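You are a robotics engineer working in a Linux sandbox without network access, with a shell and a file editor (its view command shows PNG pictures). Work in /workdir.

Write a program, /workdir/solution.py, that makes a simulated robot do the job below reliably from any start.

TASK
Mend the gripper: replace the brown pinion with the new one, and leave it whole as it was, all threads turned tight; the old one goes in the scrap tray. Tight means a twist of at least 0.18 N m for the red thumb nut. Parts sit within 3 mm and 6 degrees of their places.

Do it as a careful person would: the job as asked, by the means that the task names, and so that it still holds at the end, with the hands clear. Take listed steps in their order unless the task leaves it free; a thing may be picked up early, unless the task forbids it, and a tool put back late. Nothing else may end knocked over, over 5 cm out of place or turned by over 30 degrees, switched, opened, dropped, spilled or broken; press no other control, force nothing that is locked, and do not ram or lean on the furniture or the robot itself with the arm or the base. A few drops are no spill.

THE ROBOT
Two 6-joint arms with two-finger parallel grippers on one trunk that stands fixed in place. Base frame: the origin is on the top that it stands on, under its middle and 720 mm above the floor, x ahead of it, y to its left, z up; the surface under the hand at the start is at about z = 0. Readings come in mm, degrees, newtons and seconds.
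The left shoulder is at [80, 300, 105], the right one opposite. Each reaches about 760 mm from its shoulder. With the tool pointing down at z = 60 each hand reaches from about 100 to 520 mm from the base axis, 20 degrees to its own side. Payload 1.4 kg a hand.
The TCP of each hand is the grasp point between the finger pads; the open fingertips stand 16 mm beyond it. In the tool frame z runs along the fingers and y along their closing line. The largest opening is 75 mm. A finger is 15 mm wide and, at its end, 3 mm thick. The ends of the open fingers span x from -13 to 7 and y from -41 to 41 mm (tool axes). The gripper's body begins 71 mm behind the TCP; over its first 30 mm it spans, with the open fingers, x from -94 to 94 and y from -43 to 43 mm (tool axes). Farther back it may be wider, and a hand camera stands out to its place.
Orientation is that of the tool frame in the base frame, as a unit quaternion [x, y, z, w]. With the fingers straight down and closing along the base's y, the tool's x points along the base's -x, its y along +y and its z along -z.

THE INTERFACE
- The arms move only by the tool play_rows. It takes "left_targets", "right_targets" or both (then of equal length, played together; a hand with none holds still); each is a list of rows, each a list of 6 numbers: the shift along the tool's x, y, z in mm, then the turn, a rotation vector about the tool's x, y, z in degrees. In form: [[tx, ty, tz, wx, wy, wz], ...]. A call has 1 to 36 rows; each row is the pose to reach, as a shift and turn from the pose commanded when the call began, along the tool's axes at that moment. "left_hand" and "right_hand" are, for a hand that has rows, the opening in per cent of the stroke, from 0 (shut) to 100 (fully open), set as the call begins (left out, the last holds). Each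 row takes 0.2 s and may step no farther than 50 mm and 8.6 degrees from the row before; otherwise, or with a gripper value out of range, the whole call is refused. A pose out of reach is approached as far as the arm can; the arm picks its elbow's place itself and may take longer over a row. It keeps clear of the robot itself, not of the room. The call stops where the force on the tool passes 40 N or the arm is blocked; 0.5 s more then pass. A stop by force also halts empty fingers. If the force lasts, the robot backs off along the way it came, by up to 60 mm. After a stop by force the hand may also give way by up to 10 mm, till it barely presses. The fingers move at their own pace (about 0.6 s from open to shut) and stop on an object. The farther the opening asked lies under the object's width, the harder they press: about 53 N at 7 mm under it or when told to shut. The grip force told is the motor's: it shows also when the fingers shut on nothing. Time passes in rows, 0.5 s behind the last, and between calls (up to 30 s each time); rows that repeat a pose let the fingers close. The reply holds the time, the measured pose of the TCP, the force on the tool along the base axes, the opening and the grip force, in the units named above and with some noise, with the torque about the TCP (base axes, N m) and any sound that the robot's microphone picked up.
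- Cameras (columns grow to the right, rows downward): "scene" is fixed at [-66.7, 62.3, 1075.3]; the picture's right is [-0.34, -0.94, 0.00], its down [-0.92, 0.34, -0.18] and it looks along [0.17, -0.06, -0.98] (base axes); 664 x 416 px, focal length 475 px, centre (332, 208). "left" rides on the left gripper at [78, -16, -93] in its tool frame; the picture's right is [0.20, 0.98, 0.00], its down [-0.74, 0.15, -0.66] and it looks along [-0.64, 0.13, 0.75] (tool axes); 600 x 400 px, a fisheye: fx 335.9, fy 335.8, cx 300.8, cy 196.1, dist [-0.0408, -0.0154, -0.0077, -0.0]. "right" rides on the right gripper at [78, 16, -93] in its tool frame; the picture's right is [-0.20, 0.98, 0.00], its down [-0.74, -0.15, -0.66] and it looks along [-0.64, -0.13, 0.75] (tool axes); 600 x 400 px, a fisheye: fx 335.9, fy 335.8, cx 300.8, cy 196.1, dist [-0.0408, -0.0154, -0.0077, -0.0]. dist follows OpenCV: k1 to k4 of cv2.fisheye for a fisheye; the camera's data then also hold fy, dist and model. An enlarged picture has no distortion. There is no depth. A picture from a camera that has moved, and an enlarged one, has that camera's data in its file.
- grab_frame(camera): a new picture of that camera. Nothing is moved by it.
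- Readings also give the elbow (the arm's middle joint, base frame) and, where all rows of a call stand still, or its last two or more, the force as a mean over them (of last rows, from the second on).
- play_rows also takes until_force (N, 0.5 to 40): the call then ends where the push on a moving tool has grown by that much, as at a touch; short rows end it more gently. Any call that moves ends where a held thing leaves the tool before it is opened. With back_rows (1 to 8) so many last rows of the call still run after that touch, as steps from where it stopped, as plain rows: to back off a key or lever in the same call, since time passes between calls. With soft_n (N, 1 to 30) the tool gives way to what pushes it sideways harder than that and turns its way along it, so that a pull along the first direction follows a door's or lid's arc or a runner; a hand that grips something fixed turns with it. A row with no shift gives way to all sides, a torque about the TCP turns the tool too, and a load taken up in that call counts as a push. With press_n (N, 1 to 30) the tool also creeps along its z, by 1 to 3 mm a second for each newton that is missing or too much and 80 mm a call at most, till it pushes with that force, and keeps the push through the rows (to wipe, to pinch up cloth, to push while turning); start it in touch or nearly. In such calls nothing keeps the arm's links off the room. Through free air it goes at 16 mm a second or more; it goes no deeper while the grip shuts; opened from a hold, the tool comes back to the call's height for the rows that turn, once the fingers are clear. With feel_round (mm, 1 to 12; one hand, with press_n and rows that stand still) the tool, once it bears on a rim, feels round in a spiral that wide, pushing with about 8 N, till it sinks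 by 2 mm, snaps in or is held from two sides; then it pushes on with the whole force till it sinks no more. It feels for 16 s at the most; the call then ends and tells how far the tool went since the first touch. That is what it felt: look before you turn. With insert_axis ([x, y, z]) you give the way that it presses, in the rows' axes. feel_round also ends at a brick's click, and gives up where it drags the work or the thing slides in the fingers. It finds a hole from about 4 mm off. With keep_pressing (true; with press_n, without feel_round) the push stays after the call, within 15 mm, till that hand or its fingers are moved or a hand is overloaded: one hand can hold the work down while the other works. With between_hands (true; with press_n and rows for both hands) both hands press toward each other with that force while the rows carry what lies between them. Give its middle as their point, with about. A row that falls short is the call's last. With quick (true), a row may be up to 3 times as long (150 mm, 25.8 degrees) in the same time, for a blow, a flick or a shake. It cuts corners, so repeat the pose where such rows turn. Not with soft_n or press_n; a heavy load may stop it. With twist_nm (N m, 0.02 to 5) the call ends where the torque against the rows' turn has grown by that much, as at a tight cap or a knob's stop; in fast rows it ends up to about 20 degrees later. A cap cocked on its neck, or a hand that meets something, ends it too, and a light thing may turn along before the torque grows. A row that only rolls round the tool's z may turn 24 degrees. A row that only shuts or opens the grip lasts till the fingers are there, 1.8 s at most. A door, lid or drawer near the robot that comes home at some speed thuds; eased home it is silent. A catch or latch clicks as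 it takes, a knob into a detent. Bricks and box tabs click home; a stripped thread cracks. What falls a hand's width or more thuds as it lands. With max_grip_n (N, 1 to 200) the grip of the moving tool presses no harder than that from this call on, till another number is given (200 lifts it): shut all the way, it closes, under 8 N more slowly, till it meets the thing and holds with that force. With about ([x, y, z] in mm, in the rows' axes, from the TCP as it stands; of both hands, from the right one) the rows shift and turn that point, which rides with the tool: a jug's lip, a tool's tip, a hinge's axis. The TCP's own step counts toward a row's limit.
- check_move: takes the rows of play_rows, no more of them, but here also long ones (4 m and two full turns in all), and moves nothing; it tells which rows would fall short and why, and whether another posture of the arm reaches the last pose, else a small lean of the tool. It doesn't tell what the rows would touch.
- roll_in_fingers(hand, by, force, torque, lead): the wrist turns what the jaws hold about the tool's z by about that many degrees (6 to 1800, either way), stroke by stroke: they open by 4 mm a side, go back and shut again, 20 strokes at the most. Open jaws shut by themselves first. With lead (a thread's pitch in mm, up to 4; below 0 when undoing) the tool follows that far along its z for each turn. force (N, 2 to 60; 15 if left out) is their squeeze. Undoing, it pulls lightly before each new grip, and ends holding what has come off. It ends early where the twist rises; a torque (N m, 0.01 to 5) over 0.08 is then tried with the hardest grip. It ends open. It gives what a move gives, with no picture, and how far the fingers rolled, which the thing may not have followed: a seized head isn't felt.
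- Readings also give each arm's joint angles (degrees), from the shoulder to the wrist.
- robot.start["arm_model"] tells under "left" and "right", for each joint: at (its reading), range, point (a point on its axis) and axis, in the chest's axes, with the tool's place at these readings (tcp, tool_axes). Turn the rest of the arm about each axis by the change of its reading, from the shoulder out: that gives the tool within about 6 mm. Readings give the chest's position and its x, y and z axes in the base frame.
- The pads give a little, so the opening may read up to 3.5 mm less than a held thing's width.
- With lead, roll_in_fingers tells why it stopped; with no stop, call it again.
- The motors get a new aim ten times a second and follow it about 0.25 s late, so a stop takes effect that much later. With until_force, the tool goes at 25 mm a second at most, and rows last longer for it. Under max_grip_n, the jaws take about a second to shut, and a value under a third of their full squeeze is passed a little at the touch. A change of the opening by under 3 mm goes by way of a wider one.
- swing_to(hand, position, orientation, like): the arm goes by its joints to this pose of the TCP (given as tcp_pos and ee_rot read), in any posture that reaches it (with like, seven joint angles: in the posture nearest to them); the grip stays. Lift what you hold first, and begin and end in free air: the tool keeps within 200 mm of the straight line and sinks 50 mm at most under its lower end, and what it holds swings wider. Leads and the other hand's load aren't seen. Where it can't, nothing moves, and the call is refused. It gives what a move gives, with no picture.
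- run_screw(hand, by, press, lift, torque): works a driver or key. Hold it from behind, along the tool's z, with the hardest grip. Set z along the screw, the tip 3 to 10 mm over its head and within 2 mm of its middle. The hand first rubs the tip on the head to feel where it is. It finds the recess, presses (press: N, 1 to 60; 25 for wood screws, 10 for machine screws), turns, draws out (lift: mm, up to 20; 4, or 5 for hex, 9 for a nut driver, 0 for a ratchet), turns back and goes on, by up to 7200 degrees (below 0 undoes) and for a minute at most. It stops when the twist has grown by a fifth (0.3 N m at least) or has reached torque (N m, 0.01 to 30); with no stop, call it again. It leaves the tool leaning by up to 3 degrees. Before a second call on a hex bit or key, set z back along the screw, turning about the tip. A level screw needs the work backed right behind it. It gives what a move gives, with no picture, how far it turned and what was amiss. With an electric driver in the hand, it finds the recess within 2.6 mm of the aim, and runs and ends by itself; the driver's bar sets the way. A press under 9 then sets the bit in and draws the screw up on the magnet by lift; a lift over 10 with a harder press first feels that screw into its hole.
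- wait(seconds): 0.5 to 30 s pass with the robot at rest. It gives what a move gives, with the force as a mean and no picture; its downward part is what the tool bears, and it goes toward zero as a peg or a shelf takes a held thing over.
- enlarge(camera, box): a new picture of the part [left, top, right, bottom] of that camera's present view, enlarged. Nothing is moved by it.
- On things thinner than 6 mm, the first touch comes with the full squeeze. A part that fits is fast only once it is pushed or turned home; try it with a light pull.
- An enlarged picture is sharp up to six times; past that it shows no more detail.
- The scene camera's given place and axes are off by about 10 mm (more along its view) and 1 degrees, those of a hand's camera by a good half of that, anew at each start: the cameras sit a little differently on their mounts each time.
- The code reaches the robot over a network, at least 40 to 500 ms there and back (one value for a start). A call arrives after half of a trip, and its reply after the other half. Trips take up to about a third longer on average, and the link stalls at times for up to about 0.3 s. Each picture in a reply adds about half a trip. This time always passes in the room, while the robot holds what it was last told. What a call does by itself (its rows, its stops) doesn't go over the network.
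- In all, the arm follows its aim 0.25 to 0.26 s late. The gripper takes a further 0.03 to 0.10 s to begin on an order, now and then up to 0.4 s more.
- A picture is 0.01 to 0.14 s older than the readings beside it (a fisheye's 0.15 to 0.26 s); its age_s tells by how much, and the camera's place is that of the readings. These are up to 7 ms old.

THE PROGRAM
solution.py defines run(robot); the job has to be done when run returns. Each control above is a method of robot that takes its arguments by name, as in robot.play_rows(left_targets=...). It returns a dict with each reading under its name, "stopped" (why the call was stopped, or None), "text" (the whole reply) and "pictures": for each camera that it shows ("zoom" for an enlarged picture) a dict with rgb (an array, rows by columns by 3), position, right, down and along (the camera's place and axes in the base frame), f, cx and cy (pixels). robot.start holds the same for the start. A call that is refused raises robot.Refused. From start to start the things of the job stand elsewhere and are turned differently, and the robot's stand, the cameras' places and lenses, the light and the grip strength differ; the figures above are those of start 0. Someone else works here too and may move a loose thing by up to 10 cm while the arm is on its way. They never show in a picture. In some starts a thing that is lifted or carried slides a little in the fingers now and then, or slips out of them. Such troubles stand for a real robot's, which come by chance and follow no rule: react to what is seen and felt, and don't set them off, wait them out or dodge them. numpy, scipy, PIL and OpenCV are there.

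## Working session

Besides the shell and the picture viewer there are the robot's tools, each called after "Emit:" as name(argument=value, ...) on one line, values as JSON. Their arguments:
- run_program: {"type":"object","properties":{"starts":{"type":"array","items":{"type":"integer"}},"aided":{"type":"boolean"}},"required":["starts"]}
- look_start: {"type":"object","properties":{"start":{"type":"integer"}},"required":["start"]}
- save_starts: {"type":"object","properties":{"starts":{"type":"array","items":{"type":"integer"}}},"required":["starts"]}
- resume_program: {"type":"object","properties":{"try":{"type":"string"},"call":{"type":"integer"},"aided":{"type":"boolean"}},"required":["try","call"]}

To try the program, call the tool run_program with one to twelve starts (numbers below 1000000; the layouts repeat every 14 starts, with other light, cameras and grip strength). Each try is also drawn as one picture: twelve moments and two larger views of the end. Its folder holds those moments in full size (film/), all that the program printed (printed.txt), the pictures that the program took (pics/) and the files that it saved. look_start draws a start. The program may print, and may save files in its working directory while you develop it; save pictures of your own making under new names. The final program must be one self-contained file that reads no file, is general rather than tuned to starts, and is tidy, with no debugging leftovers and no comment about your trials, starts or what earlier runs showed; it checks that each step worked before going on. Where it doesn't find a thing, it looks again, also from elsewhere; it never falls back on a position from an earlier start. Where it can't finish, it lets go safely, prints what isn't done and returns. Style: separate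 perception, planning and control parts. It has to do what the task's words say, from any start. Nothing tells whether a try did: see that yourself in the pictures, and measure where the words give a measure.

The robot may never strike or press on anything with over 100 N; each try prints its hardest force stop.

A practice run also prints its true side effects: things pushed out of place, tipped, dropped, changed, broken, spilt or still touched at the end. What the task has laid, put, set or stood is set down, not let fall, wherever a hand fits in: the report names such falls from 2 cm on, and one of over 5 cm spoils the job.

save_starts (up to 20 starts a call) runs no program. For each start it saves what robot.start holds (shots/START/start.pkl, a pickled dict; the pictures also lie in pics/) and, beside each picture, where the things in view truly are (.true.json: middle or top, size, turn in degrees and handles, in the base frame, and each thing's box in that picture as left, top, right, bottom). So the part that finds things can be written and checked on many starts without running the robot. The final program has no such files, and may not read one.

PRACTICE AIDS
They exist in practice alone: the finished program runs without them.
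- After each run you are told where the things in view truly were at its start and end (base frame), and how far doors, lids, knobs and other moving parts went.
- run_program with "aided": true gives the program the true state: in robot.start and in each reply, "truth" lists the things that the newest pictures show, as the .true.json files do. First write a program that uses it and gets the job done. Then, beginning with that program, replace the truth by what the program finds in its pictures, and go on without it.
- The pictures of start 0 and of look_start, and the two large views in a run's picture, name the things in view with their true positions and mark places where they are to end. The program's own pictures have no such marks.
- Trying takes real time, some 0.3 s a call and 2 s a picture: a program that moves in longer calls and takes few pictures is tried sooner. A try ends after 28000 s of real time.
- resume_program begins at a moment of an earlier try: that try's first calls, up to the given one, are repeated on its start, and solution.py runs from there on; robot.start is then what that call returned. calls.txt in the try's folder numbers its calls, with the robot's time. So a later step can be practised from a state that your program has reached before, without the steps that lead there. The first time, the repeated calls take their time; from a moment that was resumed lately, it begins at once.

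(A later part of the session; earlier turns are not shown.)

View /workdir/runs/025_start27/film.png

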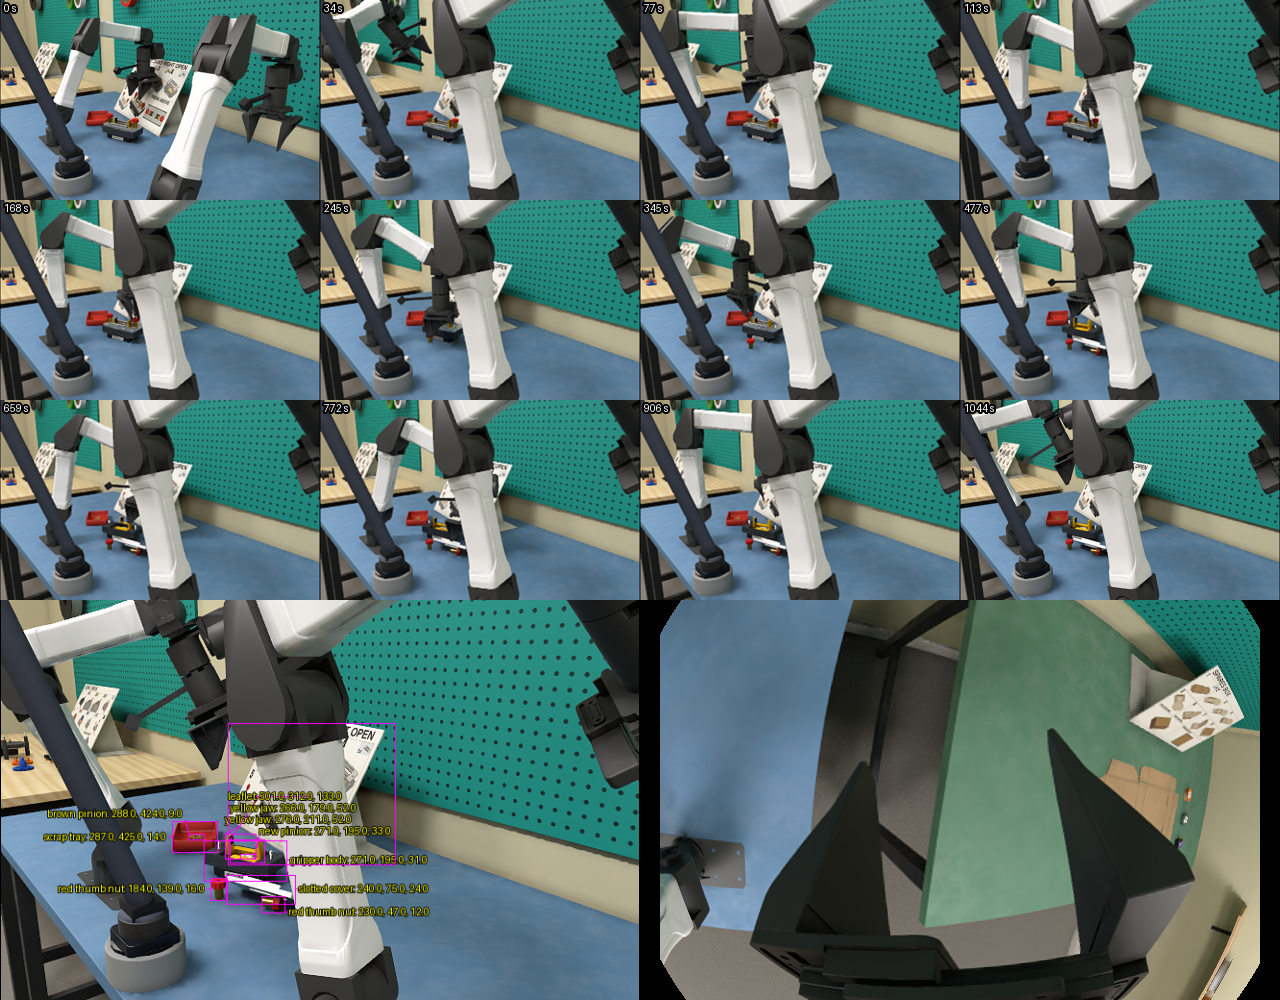

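```bash
cd /workdir; ls; wc -l src/*.py; ls runs | tail -30
```

```text
__pycache__
dev.py
exp.py
harness.py
mkdev.py
mont.py
pics
runs
shots
show.py
solution.py
src
start0
t1.py
t10.py
t11.py
t12.py
t13.py
t14.py
t15.py
t16.py
t17.py
t18.py
t19.py
t2.py
t20.py
t21.py
t3.py
t4.py
t5.py
t6.py
t7.py
t8.py
t9.py
tools.py
   224 src/a_geometry.py
   152 src/b_parts.py
   211 src/c_view.py
   169 src/d_kinematics.py
   215 src/e_finding.py
   232 src/f_arm.py
   190 src/g_planning.py
   148 src/h_looking.py
   361 src/i_handling.py
   223 src/j_screwing.py
   213 src/k_job.py
  2338 total
015_start4
016_start4
017_start4
018_start12
018_start2
019_start1
020_start1
021_start4
022_start4
023_start4
024_start14
024_start15
024_start16
024_start19
024_start22
024_start23
024_start25
024_start26
025_start14
025_start17
025_start18
025_start19
025_start20
025_start21
025_start22
025_start23
025_start24
025_start25
025_start27
025_start40
```

```bash
cd /workdir; cat src/a_geometry.py src/b_parts.py
```

```text
"""Mend the rack-and-pinion gripper: swap its brown pinion for the new one.

Lengths are in mm and angles in degrees; poses are 4x4 matrices.
"""
import re

import cv2
import numpy as np
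from scipy.spatial import ConvexHull
from scipy.spatial.transform import Rotation


# =============================================================================
# Geometry
# =============================================================================

def pose(position=(0, 0, 0), turn=(0, 0, 0)):
    """Pose from a position and a rotation vector."""
    matrix = np.eye(4)
    matrix[:3, :3] = Rotation.from_rotvec(np.array(turn, float), degrees=True).as_matrix()
    matrix[:3, 3] = position
    return matrix


def flat(x=0.0, y=0.0, z=0.0, yaw=0.0):
    """Level pose."""
    return pose((x, y, z), (0, 0, yaw))


def inverse(matrix):
    result = np.eye(4)
    result[:3, :3] = matrix[:3, :3].T
    result[:3, 3] = -matrix[:3, :3].T @ matrix[:3, 3]
    return result


def apply(matrix, points):
    return np.asarray(points, float) @ matrix[:3, :3].T + matrix[:3, 3]


def six(matrix):
    """Position and rotation vector of a pose, as six numbers."""
    return np.r_[matrix[:3, 3], Rotation.from_matrix(matrix[:3, :3]).as_rotvec(degrees=True)]


def unsix(numbers):
    return pose(numbers[:3], numbers[3:])


def yaw_of(matrix):
    return float(np.degrees(np.arctan2(matrix[1, 0], matrix[0, 0])))


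def levelled(matrix):
    """The same place and turn, standing on the bench."""
    return flat(matrix[0, 3], matrix[1, 3], 0, yaw_of(matrix))


def distance(first, second):
    return float(np.linalg.norm(first[:2, 3] - second[:2, 3]))


def tilt_of(matrix):
    return float(np.degrees(np.arccos(np.clip(matrix[2, 2], -1, 1))))


def wrap(angle, period=360.0):
    return (angle + period / 2) % period - period / 2


def unit(vectors):
    return vectors / np.maximum(np.linalg.norm(vectors, axis=-1, keepdims=True), 1e-9)


DOWN = np.diag([-1.0, 1.0, -1.0, 1.0])


def hand_at(x, y, z, yaw, lean=0.0):
    """The tool pointing down. Its camera looks toward yaw, and lean swings the fingers that way."""
    return flat(x, y, z, yaw) @ pose(turn=(0, -lean, 0)) @ DOWN


def heading_of(tool):
    return yaw_of(tool @ DOWN)


def rectangle(x0, x1, y0, y1):
    return np.array([[x0, y0], [x1, y0], [x1, y1], [x0, y1]], float)


def circle(radius, x=0.0, y=0.0, count=24):
    angles = np.arange(count) * 2 * np.pi / count
    return np.c_[x + radius * np.cos(angles), y + radius * np.sin(angles)]


def rounded(half_x, half_y, radius):
    points = []
    for quarter, (sx, sy) in enumerate(((1, 1), (-1, 1), (-1, -1), (1, -1))):
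        angles = np.radians(quarter * 90 + np.linspace(0, 90, 6))
        points.append(np.c_[sx * (half_x - radius) + radius * np.cos(angles),
                            sy * (half_y - radius) + radius * np.sin(angles)])
    return np.vstack(points)


def at_height(outline, z):
    return np.c_[outline, np.full(len(outline), float(z))]


class Shape:
    """The edges of a part, to be found in pictures, and convex solids that hide what is behind."""

    def __init__(self):
        self.edges = np.zeros((0, 4, 3))    # both ends, then the normals of the two faces
        self.sharp = np.zeros(0, bool)      # an edge that isn't sharp shows only as a silhouette
        self.solids = []
        self.corners = np.zeros((0, 3))

    def add_edges(self, start, end, first, second, sharp=True):
        edges = np.stack(np.broadcast_arrays(start, end, first, second), axis=1)
        self.edges = np.concatenate([self.edges, edges])
        self.sharp = np.r_[self.sharp, np.broadcast_to(sharp, len(edges))]

    def add_solid(self, points):
        self.solids.append(np.unique(ConvexHull(points).equations.round(6), axis=0))
        self.corners = np.vstack([self.corners, points])

    def add_loft(self, lower, upper, rims="lu", sides=True, solid=True):
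        """The body between two rings, which run anticlockwise as seen from beyond the upper one."""
        lower, upper = np.asarray(lower, float), np.asarray(upper, float)
        next_lower, next_upper = np.roll(lower, -1, 0), np.roll(upper, -1, 0)
        walls = unit(np.cross(next_upper - lower, upper - next_lower))
        axis = unit(np.cross(upper - upper.mean(0), next_upper - upper.mean(0)).sum(0))
        axis = axis * np.sign(axis @ (upper.mean(0) - lower.mean(0)))
        if "l" in rims:
            self.add_edges(lower, next_lower, walls, -axis)
        if "u" in rims:
            self.add_edges(upper, next_upper, walls, axis)
        if sides:
            before = np.roll(walls, 1, 0)
            self.add_edges(lower, upper, walls, before, (walls * before).sum(1) < 0.6)
        if solid:
            self.add_solid(np.vstack([lower, upper]))

    def add_prism(self, outline, z0, z1, **options):
        self.add_loft(at_height(outline, z0), at_height(outline, z1), **options)

    def add_box(self, x0, x1, y0, y1, z0, z1, **options):
        self.add_prism(rectangle(min(x0, x1), max(x0, x1), min(y0, y1), max(y0, y1)), z0, z1, **options)

    def add_block(self, x0, x1, y0, y1, z0, z1):
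        """A box that hides things and has no edges of its own."""
        self.add_box(x0, x1, y0, y1, z0, z1, rims="", sides=False)

    def add_rim(self, outline, z):
        """The rim of a hole in a face that looks up."""
        ring = at_height(outline, z)
        up = np.array([0.0, 0.0, 1.0])
        self.add_edges(ring, np.roll(ring, -1, 0), up, up)

    def placed(self, matrix):
        turn = matrix[:3, :3]
        result = Shape()
        result.edges = self.edges @ turn.T
        result.edges[:, :2] += matrix[:3, 3]
        result.sharp = self.sharp
        back = inverse(matrix)
        result.solids = [planes @ back for planes in self.solids]
        result.corners = apply(matrix, self.corners)
        return result

    def blank(self):
        """The same shape with no edges to look for."""
        result = Shape()
        result.solids, result.corners = self.solids, self.corners
        return result

    def __add__(self, other):
        result = Shape()
        result.edges = np.concatenate([self.edges, other.edges])
        result.sharp = np.r_[self.sharp, other.sharp]
        result.solids = self.solids + other.solids
        result.corners = np.vstack([self.corners, other.corners])
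        return result

    def outline(self, spacing=15.0):
        """Points all along the edges."""
        counts = np.ceil(np.linalg.norm(self.edges[:, 1] - self.edges[:, 0], axis=1) / spacing).astype(int)
        shares = np.concatenate([np.arange(count) / count for count in counts])
        return self.points(np.repeat(np.arange(len(counts)), counts), shares)[0]

    def filling(self, spacing=3.0):
        """Points all through the solids."""
        marks = [np.arange(low + spacing / 2, high, spacing) for low, high in zip(self.corners.min(0), self.corners.max(0))]
        points = np.stack(np.meshgrid(*marks), -1).reshape(-1, 3)
        return points[np.any([(points @ planes[:, :3].T < -planes[:, 3]).all(1) for planes in self.solids], 0)]

    def samples(self, eye, spacing):
        """Edge numbers and places along them, for the edges that may show from the eye."""
        start, end, first, second = self.edges.transpose(1, 0, 2)
        sight = unit(eye - (start + end) / 2)
        facing_a, facing_b = (first * sight).sum(1) > 0, (second * sight).sum(1) > 0
        shown = np.flatnonzero(np.where(self.sharp, facing_a | facing_b, facing_a != facing_b))
        lengths = np.linalg.norm(np.cross(end - start, sight), axis=1)[shown] / spacing
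        marks = np.r_[0, np.cumsum(lengths)]
        spots = np.arange(0.5, marks[-1])
        index = np.searchsorted(marks, spots) - 1
        return shown[index], (spots - marks[index]) / lengths[index]

    def points(self, index, share):
        start, end = self.edges[index, 0], self.edges[index, 1]
        return start + (end - start) * share[:, None], unit(end - start)

    def hides(self, eye, points, grow=-0.15):
        """Which points lie behind or inside the solids, as seen from the eye."""
        if not self.solids or not len(points):
            return np.zeros(len(points), bool)
        planes = np.vstack(self.solids)
        first = np.cumsum([0] + [len(solid) for solid in self.solids[:-1]])
        slope = (points - eye) @ planes[:, :3].T
        slope[np.abs(slope) < 1e-9] = 1e-9
        crossing = (grow - planes[:, :3] @ eye - planes[:, 3]) / slope
        enter = np.maximum.reduceat(np.where(slope < 0, crossing, 0.0), first, axis=1)
        leave = np.minimum.reduceat(np.where(slope > 0, crossing, 1.0), first, axis=1)
        return (enter < leave).any(1)
from a_geometry import *  # DEV


# =============================================================================
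# The parts. The gripper's frame has its origin on the bench under the pinion, x toward a stud.
# =============================================================================

FLOOR = 28.0
SHAFT_TOP = 37.7
RIM = 44.7
STUD_X = 58.0
STUD_TOP = 60.9
PINION_HEIGHT = 9.6
JAW_HEIGHT = 47.5
COVER_FOOT = 45.0
COVER_TOP = 53.0
NUT_HEIGHT = 32.0
FINGERTIP = 14.4
TRAY_FLOOR = 4.0


def finger_shape(opening):
    """The robot's two fingers, in the tool frame."""
    shape = Shape()
    sections = (((-5.95, 0.13, 14.4), (5.6, 0.13, 14.4), (5.6, 2.9, 14.4), (-5.95, 2.2, 14.4)),
                ((-22.5, 0.36, -5), (5.7, 1.49, -12.6), (5.7, 7.66, -12.6), (-22.5, 4, -5)),
                ((-50.8, 2.39, -36), (5.9, 2.96, -42), (5.9, 19.8, -42), (-50.8, 8, -36)))
    for side in (1, -1):
        rings = [((np.array(ring) + (0, opening / 2, 0)) * (1, side, 1))[::side] for ring in sections]
        shape.add_loft(rings[1], rings[0], rims="u")
        shape.add_loft(rings[2], rings[1], rims="")
    shape.sharp[:] = False
    return shape


def hand_shape(opening):
    """The fingers with the carriage behind them."""
    shape = finger_shape(opening)
    shape.add_block(-60, 6, -62, 62, -100, -50)
    return shape


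def hand_points(opening):
    """Points on the underside of the hand and its camera, in the tool frame."""
    rail = [(x, y, -71) for x in (-94, -60, -25, 10) for y in (-85, -50, -17, 17, 50, 85)]
    camera = [(x, y, -75) for x in (60, 95) for y in (-30, 0, 30)]
    return np.vstack([finger_shape(opening).corners, rail, camera])


def nut_shape():
    shape = Shape()
    angles = np.arange(48) * 2 * np.pi / 48
    radius = 12.15 + 0.74 * np.cos(8 * angles)
    shape.add_prism(np.c_[radius * np.cos(angles), radius * np.sin(angles)], 21.7, NUT_HEIGHT, solid=False)
    shape.add_prism(circle(11.9, count=12), 21.7, NUT_HEIGHT, rims="", sides=False)
    shape.add_rim(circle(3.24), NUT_HEIGHT)
    shape.add_prism(circle(7.27), 0, 21.7, rims="l")
    return shape


def cover_shape():
    shape = Shape()
    shape.add_prism(rounded(69.04, 29.09, 5.35), 1.1, 8, solid=False)
    shape.add_rim(rectangle(-41.15, 41.15, -10.23, 10.23), 8)
    for side in (1, -1):
        shape.add_block(-66, 66, side * 10.23, side * 29.09, 1.1, 8)
        shape.add_block(side * 41.15, side * 69.04, -26, 26, 1.1, 8)
        shape.add_box(-37.7, 37.7, side * 18, side * 21.93, 8, 16.7, rims="u")
        shape.add_rim(circle(3.5, side * STUD_X, count=16), 8)
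    return shape


def body_shape():
    shape = Shape()
    shape.add_box(-70, 70, -32, 32, 22.9, RIM, solid=False)
    shape.add_block(-70, 70, -31.5, 31.5, 23.4, FLOOR)
    shape.add_prism(rounded(48, 27.4, 4), 2, 22.9, rims="l")
    shape.add_rim(rectangle(-41.95, 41.95, -29.7, 29.7), RIM)
    shape.add_rim(rectangle(-40.3, 40.3, -28.3, 28.3), 42.7)
    for side in (1, -1):
        end_wall = ((40.3, FLOOR), (40.3, 42.7), (41.95, RIM), (70, RIM), (70, FLOOR))
        side_wall = ((28.3, FLOOR), (28.3, 42.7), (29.7, RIM), (32, RIM), (32, FLOOR))
        shape.add_solid(np.array([(side * x, y, z) for x, z in end_wall for y in (-32, 32)]))
        shape.add_solid(np.array([(x, side * y, z) for y, z in side_wall for x in (-45, 45)]))
        shape.add_box(side * 33.3, side * 40.2, -12.1, 12.1, FLOOR, 35.8, rims="u")
        shape.add_prism(circle(3.1, side * STUD_X, count=16), RIM, STUD_TOP - 1, rims="")
        shape.add_prism(circle(2.0, side * STUD_X, count=16), STUD_TOP - 1, STUD_TOP, rims="u", sides=False)
    foot, shoulder, tip = (at_height(rectangle(-half, half, -half, half), z)
                           for half, z in ((4, FLOOR), (4, 35.4), (3.1, SHAFT_TOP)))
    shape.add_loft(foot, shoulder, rims="l")
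    shape.add_loft(shoulder, tip)
    return shape


def pinion_shape():
    shape = Shape()
    tooth = np.array([(11.8, -1.89), (15, -1.71), (17.43, -0.65), (17.43, 0.65), (15, 1.71), (11.8, 1.89)])
    teeth = [apply(flat(yaw=30 * i), at_height(tooth, 0))[:, :2] for i in range(12)]
    for outline in teeth + [circle(11.8, count=12)]:
        shape.add_prism(outline, 0, PINION_HEIGHT, rims="", sides=False)
    shape.add_prism(np.vstack(teeth), 0, PINION_HEIGHT, solid=False)
    shape.add_rim(rectangle(-4.23, 4.23, -4.23, 4.23), PINION_HEIGHT)
    return shape


def jaw_shape():
    """A jaw, with the pinion's axis as its origin when it stands fully open."""
    shape = Shape()
    shape.add_box(-39.5, 15.6, 13.17, 28.2, 9.6, 16.0)
    shape.add_box(-39.5, 15.6, 18, 28.2, 0, 9.6, rims="l")
    shape.add_block(-39.5, -30, 8, 14, 9.8, 16.0)
    foot, knee, top = (at_height(rectangle(x, -30, -6.06, 9.12), z)
                       for x, z in ((-39.5, 9.8), (-39.5, 25), (-34.95, JAW_HEIGHT)))
    shape.add_loft(foot, knee, rims="l")
    shape.add_loft(knee, top, rims="u")
    pad = np.array([(-30, y, z) for y, z in rectangle(-4.94, 8.14, 27.4, 47)])
    shape.add_edges(pad, np.roll(pad, -1, 0), (1.0, 0, 0), (1.0, 0, 0))
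    return shape


def tray_shape():
    shape = Shape()
    shape.add_prism(rounded(65, 45, 11), 0, 28, solid=False)
    for side in (1, -1):
        shape.add_block(-55, 55, side * 42, side * 45, 0, 28)
        shape.add_block(side * 62, side * 65, -35, 35, 0, 28)
    return shape


class Kind:
    """A sort of thing. A patch of one of its colours lies at that height and spans about that size."""

    def __init__(self, shape, period, colours, face, size, width=0.0, opening=0.0, grips=(), catches=()):
        self.shape, self.period, self.filling = shape, period, shape.filling()
        self.colours, self.face, self.size = colours.split(), face, size
        self.width = width          # between the fingers
        self.opening = opening      # of the fingers on their way round it
        self.grips = grips          # tool poses in the thing's frame that serve in the gripper too
        self.catches = catches      # heights over its seat at which it meets something on the way in


BODY = Kind(body_shape(), 180, "grey dark", 40, (144, 72))
TRAY = Kind(tray_shape(), 180, "red", 22, (132, 92))
NUT = Kind(nut_shape(), 45, "red", 28, (27, 25), 24, 42,
           [hand_at(0, 0, 36, yaw) for yaw in range(0, 360, 15)], (1.9,))
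COVER = Kind(cover_shape(), 360, "grey white", 8, (140, 62), 45, 54,
             [hand_at(0, 0, 24.5, yaw) for yaw in (0, 180)], (30.5, 15.9))
JAW = Kind(jaw_shape(), 360, "yellow", 20, (60, 40), 14.5, 28,
           [hand_at(-34, 1.5, 48.4, yaw) for yaw in (180, 0)], (16.7, 9.6))
NEW_PINION, OLD_PINION = (Kind(pinion_shape(), 90, colour, 8, (36, 34), 34, 43,
                               [hand_at(0, 0, 16.8, yaw) for yaw in (75, 105, 255, 285)], (9.7,))
                          for colour in ("white", "brown"))
```

```bash
cd /workdir; cat src/c_view.py src/d_kinematics.py
```

```text
from b_parts import *  # DEV


# =============================================================================
# Perception: pictures and the fitting of shapes to them
# =============================================================================

# Bounds of log(red / green), of log(blue / green) and of the brightness.
COLOURS = {"bench": ((-0.7, -0.14), (0.07, 0.45), (42, 999)), "red": ((0.65, 9), (-9, 9), (25, 999)),
           "yellow": ((0.05, 0.5), (-9, -0.95), (40, 999)), "brown": ((0.2, 0.55), (-0.95, -0.4), (25, 999)),
           "white": ((-0.14, 0.2), (-0.3, 0.08), (105, 999)), "grey": ((-0.16, 0.2), (-0.3, 0.25), (0, 999)),
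           "dark": ((-0.16, 0.2), (-0.3, 0.25), (0, 85))}


class View:
    """One picture with its lens. Points are in the camera's own frame."""

    def __init__(self, picture):
        self.rgb = np.ascontiguousarray(picture["rgb"], np.uint8)
        self.size = np.array(self.rgb.shape[1::-1])
        self.focal = np.array([picture["f"], picture.get("fy", picture["f"])], float)
        self.centre = np.array([picture["cx"], picture["cy"]], float) - 0.5
        self.dist = np.array(picture["dist"], float) if picture.get("model") == "fisheye" else None
        self.given = np.eye(4)
        axes = np.array([picture["right"], picture["down"], picture["along"]], float).T
        self.given[:3, :3] = Rotation.from_matrix(axes).as_matrix()
        self.given[:3, 3] = picture["position"]
        self.forget()

    def forget(self):
        """Drop the working copies of the picture."""
        self._slopes, self._edge_maps, self._masks = {}, {}, {}

    def _bend(self, angle):
        return angle * (1 + sum(k * angle ** (2 * i + 2) for i, k in enumerate(self.dist)))

    def project(self, points):
        points = np.asarray(points, float)
        if self.dist is None:
            plane = points[..., :2] / np.maximum(points[..., 2:], 1e-3)
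        else:
            radius = np.maximum(np.linalg.norm(points[..., :2], axis=-1, keepdims=True), 1e-9)
            plane = points[..., :2] / radius * self._bend(np.minimum(np.arctan2(radius, points[..., 2:]), 1.3))
        return plane * self.focal + self.centre

    def rays(self, pixels):
        plane = (np.asarray(pixels, float) - self.centre) / self.focal
        if self.dist is None:
            return unit(np.concatenate([plane, np.ones_like(plane[..., :1])], -1))
        radius = np.maximum(np.linalg.norm(plane, axis=-1, keepdims=True), 1e-9)
        table = np.linspace(0, 1.3, 400)
        angle = np.interp(radius, self._bend(table), table)
        return np.concatenate([plane / radius * np.sin(angle), np.cos(angle)], -1)

    def contains(self, pixels, margin=0):
        return ((pixels >= margin) & (pixels <= self.size - 1 - margin)).all(-1)

    def mask(self, colour):
        """Which pixels have a colour."""
        if colour not in self._masks:
            red, green, blue = cv2.split(cv2.GaussianBlur(self.rgb.astype(np.float32), (0, 0), 0.8) + 4)
            measures = np.log(red / green), np.log(blue / green), (red + green + blue) / 3
            mask = np.all([(least < measure) & (measure < most)
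                           for measure, (least, most) in zip(measures, COLOURS[colour])], 0)
            if colour == "bench" and mask.any():
                mask &= measures[2] > 0.45 * np.median(measures[2][mask])
            self._masks[colour] = mask
        return self._masks[colour]

    def shows(self, colour, points):
        """At which of these points the picture has a colour."""
        pixels = self.project(points)
        columns, rows = np.clip(np.round(pixels).astype(int), 0, self.size - 1).T
        return self.mask(colour)[rows, columns] & self.contains(pixels) & (points[:, 2] > 0)

    def slopes(self, blur):
        """Colour gradients along x and y, raised where the picture is dark."""
        if blur not in self._slopes:
            image = cv2.GaussianBlur(self.rgb.astype(np.float32), (0, 0), blur)
            gain = blur / np.sqrt(cv2.blur(image.mean(2), (25, 25)) + 8)[..., None]
            self._slopes[blur] = [cv2.Sobel(image, cv2.CV_32F, 1 - i, i) * gain for i in (0, 1)]
        return self._slopes[blur]

    def edge_maps(self, slack):
        """For eight directions, how clear an edge across that direction lies within slack pixels."""
        if slack not in self._edge_maps:
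            along_x, along_y = self.slopes(1.2)
            power = np.stack([((along_x * np.cos(angle) + along_y * np.sin(angle)) ** 2).sum(2)
                              for angle in np.arange(8, dtype=np.float32) * np.float32(np.pi / 8)], 2)
            most = power.max(2, keepdims=True)
            maps = most / (most + 3.0 ** 2) * (power / (most + 1e-6)) ** 3
            disc = cv2.getStructuringElement(cv2.MORPH_ELLIPSE, (2 * slack + 1, 2 * slack + 1))
            maps = cv2.GaussianBlur(cv2.dilate(maps, disc), (0, 0), 0.6 * slack + 0.3)
            self._edge_maps[slack] = maps - 0.6 * maps.mean(2, keepdims=True)
        return self._edge_maps[slack]

    def edge_strength(self, pixels, normals, blur):
        """Contrast across the normals, averaged over a short stretch of edge; pixels is N x M x 2."""
        along = normals[:, None, ::-1] * (1, -1)
        total = 0
        for shift in (-2.0, 0.0, 2.0):
            spots = (pixels + along * shift).astype(np.float32)
            for slope, part in zip(self.slopes(blur), normals.T):
                total = total + cv2.remap(slope, spots, None, cv2.INTER_LINEAR) * part[:, None, None]
        return np.linalg.norm(total, axis=2) / 3


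def visible_edges(view, shape, placed, screen=None, spacing=7.0):
    """Samples of the edges that the view shows of a shape; screen is what stands before it."""
    eye = inverse(placed)[:3, 3]
    scale = view.focal[0] / np.linalg.norm(shape.corners.mean(0) - eye)
    index, share = shape.samples(eye, spacing / scale)
    points, tangents = shape.points(index, share)
    seen = apply(placed, points)
    keep = view.contains(view.project(seen), 3) & (seen[:, 2] > 5) & ~shape.hides(eye, points)
    if screen is not None:
        keep &= ~screen.hides(np.zeros(3), seen, grow=0.6)
    return index[keep], share[keep], points[keep], tangents[keep]


def edge_normals(view, placed, points, tangents):
    pixels = view.project(apply(placed, points))
    along = unit(view.project(apply(placed, points + 0.1 * tangents)) - pixels)
    return pixels, along[:, ::-1] * (1, -1)


def edge_candidates(view, pixels, normals, reach, blur):
    """Offsets and strengths of the best three picture edges along each normal."""
    steps = np.arange(-np.ceil(reach) - 1, np.ceil(reach) + 2)
    strength = view.edge_strength(pixels[:, None] + normals[:, None] * steps[:, None], normals, blur)
    left, middle, right = strength[:, :-2], strength[:, 1:-1], strength[:, 2:]
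    peak = np.where((middle >= left) & (middle > right), middle, 0.0)
    offset = steps[1:-1] + 0.5 * (left - right) / np.minimum(left - 2 * middle + right, -1e-6) * (peak > 0)
    best = np.argsort(-peak, axis=1)[:, :3]
    return np.take_along_axis(offset, best, 1), np.take_along_axis(peak, best, 1)


def edge_pull(view, pixels, normals, reach, blur):
    """How far along its normal each sample's edge lies, and how much that counts."""
    offset, strength = edge_candidates(view, pixels, normals, reach, blur)
    trust = strength ** 2 / (strength ** 2 + 2.5 ** 2) * np.sqrt(strength / (strength[:, :1] + 1e-6))
    trust = trust * np.clip(1 - (offset / (reach + 0.5)) ** 2, 0, 1) ** 2
    best = np.argmax(trust, axis=1)[:, None]
    return np.take_along_axis(offset, best, 1)[:, 0], np.take_along_axis(trust, best, 1)[:, 0]


class Fit:
    """A shape's pose in the camera's frame, how well its edges were met and how sure the pose is."""

    def __init__(self, placed, score, count, information):
        self.placed, self.score, self.count, self.information = placed, score, count, information


def fit_shape(view, shape, placed, screen=None, spread=(20, 20, 20, 20, 20, 20), prior=None,
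              reaches=(10, 7, 5, 3.5, 2.5, 2, 2)):
    """Pull a shape onto the picture's edges. It may stray by about spread (own axes) from prior."""
    prior = placed if prior is None else prior
    stiffness = np.diag(1 / np.asarray(spread, float) ** 2)
    nudges = [unsix(row * 0.01) for row in np.eye(6)]
    score, count, information = 0.0, 0, np.zeros((6, 6))
    for reach in reaches:
        _, _, points, tangents = visible_edges(view, shape, placed, screen)
        count = len(points)
        if count < 8:
            return Fit(placed, 0.0, count, np.zeros((6, 6)))
        for _ in range(2):
            pixels, normals = edge_normals(view, placed, points, tangents)
            offset, trust = edge_pull(view, pixels, normals, reach, 2.0 if reach > 6 else 1.2)
            jacobian = np.stack([((view.project(apply(placed @ nudge, points)) - pixels) * normals).sum(1)
                                 for nudge in nudges], axis=1) / 0.01
            stray, step = six(inverse(prior) @ placed), np.zeros(6)
            for _ in range(4):
                weight = trust / (1 + ((offset - jacobian @ step) / (0.3 * reach)) ** 2) / (0.75 * reach) ** 2
                information = jacobian.T @ (jacobian * weight[:, None])
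                step = np.linalg.solve(information + stiffness, jacobian.T @ (weight * offset) - stiffness @ stray)
            placed = placed @ unsix(step)
        score = float(trust.mean())
    return Fit(placed, score, count, information)


def search_shape(view, shape, placed, screen, span, yaws, most=4):
    """The likeliest poses of a shape within span of placed, in its own xy plane, at the given turns."""
    pixel = np.linalg.norm(apply(placed, shape.corners.mean(0))) / view.focal[0]
    step = max(span / 11, 3 * pixel)
    marks = np.arange(-np.ceil(span / step), np.ceil(span / step) + 1) * step
    shifts = np.stack(np.meshgrid(marks, marks, [0.0]), -1).reshape(-1, 3)
    maps = view.edge_maps(int(np.clip(round(0.5 * step / pixel), 2, 9)))
    found = []
    for yaw in yaws:
        turned = placed @ flat(yaw=yaw)
        _, _, points, tangents = visible_edges(view, shape, turned, screen)
        if len(points) < 8:
            continue
        every = len(points) // 200 + 1
        points, tangents = points[::every], tangents[::every]
        normals = edge_normals(view, turned, points, tangents)[1]
        direction = np.round(np.arctan2(normals[:, 1], normals[:, 0]) * 8 / np.pi).astype(int) % 8
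        pixels = view.project(apply(turned, points) + (shifts @ placed[:3, :3].T)[:, None])
        columns, rows = np.clip(np.round(pixels).astype(int), 0, view.size - 1).transpose(2, 0, 1)
        scores = (maps[rows, columns, direction] * view.contains(pixels)).mean(1)
        grid = scores.reshape(len(marks), -1).astype(np.float32)
        peaks = np.flatnonzero(grid == cv2.dilate(grid, np.ones((3, 3), np.uint8)))
        found += [(scores[i], *shifts[i, :2], yaw) for i in peaks[np.argsort(-scores[peaks])[:most]]]
    return [placed @ flat(x, y, 0, yaw) for _, x, y, yaw in sorted(found, reverse=True)[:most]]


def locate_shape(view, shape, placed, screen=None, span=6.0, yaws=(0,), spread=(8, 8, 3, 2, 2, 8)):
    """Search for a shape round a pose, and fit it."""
    fits = [fit_shape(view, shape, guess, screen, spread)
            for guess in [placed] + search_shape(view, shape, placed, screen, span, yaws)]
    return max(fits, key=lambda fit: fit.score * min(fit.count / 30, 1))
from c_view import *  # DEV
from harness import note  # DEV


# =============================================================================
# Perception: where the hand truly is
# =============================================================================

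CAMERA_MOUNT = {"left": unsix([77.44, -16.01, -93.68, -34.356, -27.953, 74.608]),
                "right": unsix([77.5, 16.08, -93.1, -29.414, -36.272, 96.869])}
FISHEYE_SIZE = np.array([600, 400])


class Chain:
    """The kinematics of one arm, in terms of its six joint readings."""

    def __init__(self, start, side):
        model = start["arm_model"][side]
        chest = np.eye(4)
        chest[:3, :3], chest[:3, 3] = np.array(start["chest axes"]).T, start["chest position"]
        self.used = [i for i, axis in enumerate(model["axis"]) if any(axis)]
        self.rest = np.array(model["at"])[self.used]
        self.limits = np.array(model["range"])[self.used]
        self.points = apply(chest, np.array(model["point"])[self.used])
        self.axes = unit(np.array(model["axis"])[self.used] @ chest[:3, :3].T)
        self.tool = chest @ pose(model["tcp"], Rotation.from_matrix(np.array(model["tool_axes"]).T).as_rotvec(True))
        self.foot = self.points[0, :2]

    def links(self, joints):
        """The tool's pose, and a point on each joint's axis with its direction."""
        turns = Rotation.from_rotvec(self.axes * (joints - self.rest)[:, None], degrees=True).as_matrix()
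        turn, shift = np.eye(3), np.zeros(3)
        points, axes = np.zeros((6, 3)), np.zeros((6, 3))
        for i in range(6):
            points[i], axes[i] = turn @ self.points[i] + shift, turn @ self.axes[i]
            turn = turn @ turns[i]
            shift = points[i] - turn @ self.points[i]
        carrier = np.eye(4)
        carrier[:3, :3], carrier[:3, 3] = turn, shift
        return carrier @ self.tool, points, axes

    def forward(self, joints):
        return self.links(joints)[0]

    def jacobian(self, joints, point=(0, 0, 0)):
        """Shift of a point of the tool, and the tool's turn, per degree of each joint (base axes)."""
        tool, points, axes = self.links(joints)
        return np.vstack([np.radians(np.cross(axes, apply(tool, point) - points)).T, axes.T])

    def bearing(self, position):
        x, y = np.asarray(position)[:2] - self.foot
        return float(np.degrees(np.arctan2(y, x)))

    def radius(self, position):
        return float(np.linalg.norm(np.asarray(position)[:2] - self.foot))

    def outward(self, position):
        return np.r_[unit(np.asarray(position)[:2] - self.foot), 0]

    def solve(self, target, joints=None, forward=None):
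        """Joint readings that put the tool at the target, or None; limits are not checked."""
        forward = forward or self.forward
        if joints is None:
            bearing = self.bearing(apply(target, (-44, 0, -150)))
            roll = wrap(heading_of(target) - bearing)
            joints = np.array([bearing * np.sign(self.axes[0, 2]), 10, 105, 65, 90, roll * np.sign(self.axes[5, 2])])
        for _ in range(25):
            error = difference(target, forward(joints))
            if np.abs(error).max() < 0.005:
                return joints
            jacobian = self.jacobian(joints)
            step = np.linalg.solve(jacobian.T @ jacobian + 1e-4 * np.eye(6), jacobian.T @ error)
            joints = joints + step * min(1.0, 20 / np.abs(step).max())
        return None

    def within_limits(self, joints, margin=2.0):
        return joints is not None and bool(((joints > self.limits[:, 0] + margin)
                                            & (joints < self.limits[:, 1] - margin)).all())


def difference(target, present, point=(0, 0, 0)):
    """Shift of a point, and turn, that lead from one pose to the other (base axes)."""
    turn = Rotation.from_matrix(target[:3, :3] @ present[:3, :3].T).as_rotvec(degrees=True)
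    return np.r_[apply(target, point) - apply(present, point), turn]


class Calibration:
    """A Kalman filter for the arm's errors, the camera's mount and the thing that it looks at.

    Its frame is the base frame, made level with the bench and with z = 0 on it.
    """

    STAND, OFFSET, SAG, PLAY, MOUNT, THING = (slice(0, 3), slice(3, 9), slice(9, 11), 11, slice(12, 18), slice(18, 21))
    UNEXPLAINED = np.array([0.15, 0.15, 0.15, 0.07, 0.07, 0.07])
    ABSURD = 300.0      # squared standard deviations

    def __init__(self, chain, side):
        self.chain, self.side = chain, side
        self.state = np.zeros(21)
        self.state[self.PLAY] = 0.16
        self.covariance = np.diag(np.r_[3, 0.8, 0.8, 0.01, 1, 1.5, 2.5, 3, 2, 0.3, 0.3, 0.04,
                                        7, 7, 7, 0.7, 0.7, 0.7, 1, 1, 1] ** 2)
        self.drift = np.diag(np.r_[0.1, 0.02, 0.02, 0, [0.03] * 5, [0] * 12] ** 2)

    def tool(self, joints, play=0.0, state=None):
        """The tool's true pose; play (-1 to 1) is the way that the first joint last turned."""
        state = self.state if state is None else state
        upper_arm = np.sin(np.radians(joints[1]))
        forearm = np.cos(np.radians(joints[1] + joints[2] - 100)) - 1
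        angles = joints + state[self.OFFSET]
        angles[1:3] += state[self.SAG] * (upper_arm + 0.6 * forearm, forearm)
        angles[0] -= state[self.PLAY] * play
        height, roll, pitch = state[self.STAND]
        foot = np.r_[self.chain.foot, 0]
        return pose(foot + (0, 0, height), (roll, pitch, 0)) @ pose(-foot) @ self.chain.forward(angles)

    def mount(self, state=None):
        return unsix((self.state if state is None else state)[self.MOUNT]) @ CAMERA_MOUNT[self.side]

    def _learn(self, mismatch, information):
        """Move the state so that mismatch(state) vanishes, as far as the information warrants; False if it is absurd."""
        state = self.state
        for _ in range(2):
            value = mismatch(state)
            jacobian = np.stack([mismatch(state + row * 0.01) - value for row in np.eye(len(state))], 1) / 0.01
            weight = np.linalg.solve(np.eye(6) + information @ jacobian @ self.covariance @ jacobian.T, information)
            gain, surprise = self.covariance @ jacobian.T @ weight, value + jacobian @ (self.state - state)
            state = self.state - gain @ surprise
        note('   surprise %.0f' % (surprise @ weight @ surprise))  # DEV
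        if surprise @ weight @ surprise > self.ABSURD:
            return False
        self.state = state
        self.covariance = (np.eye(len(state)) - gain @ jacobian) @ self.covariance
        return True

    def _softened(self, information, share=1.0):
        return np.linalg.solve(np.eye(6) + information * (share * self.UNEXPLAINED) ** 2, information)

    def learn_fingers(self, fit):
        self._learn(lambda state: six(inverse(fit.placed) @ inverse(self.mount(state))),
                    self._softened(fit.information, 0.7))

    def learn_thing(self, joints, play, fit, share=1.0, again=False):
        """Take in the sight of a thing that stands level on the bench, and return its pose; None if it doesn't.

        With again, the thing is the one seen last and has not been touched since.
        """
        if not again:
            seen = self.tool(joints, play) @ self.mount() @ fit.placed
            self.state[self.THING] = seen[0, 3], seen[1, 3], yaw_of(seen)
            self.covariance[self.THING, :] = self.covariance[:, self.THING] = 0
            self.covariance[self.THING, self.THING] = np.eye(3) * 30 ** 2
            self.covariance += self.drift

        def mismatch(state):
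            x, y, yaw = state[self.THING]
            camera = self.tool(joints, play, state) @ self.mount(state)
            return six(inverse(fit.placed) @ inverse(camera) @ flat(x, y, 0, yaw))

        if not self._learn(mismatch, self._softened(fit.information, share)):
            return self.learn_thing(joints, play, fit, share) if again else None
        x, y, yaw = self.state[self.THING]
        return flat(x, y, 0, yaw)

    def height_doubt(self, joints):
        """The standard deviation of the tool's height over the bench."""
        slope = np.array([self.tool(joints, 0, self.state + row * 0.01)[2, 3] for row in np.eye(len(self.state))])
        slope = (slope - self.tool(joints)[2, 3]) / 0.01
        return float(np.sqrt(slope @ self.covariance @ slope))
```

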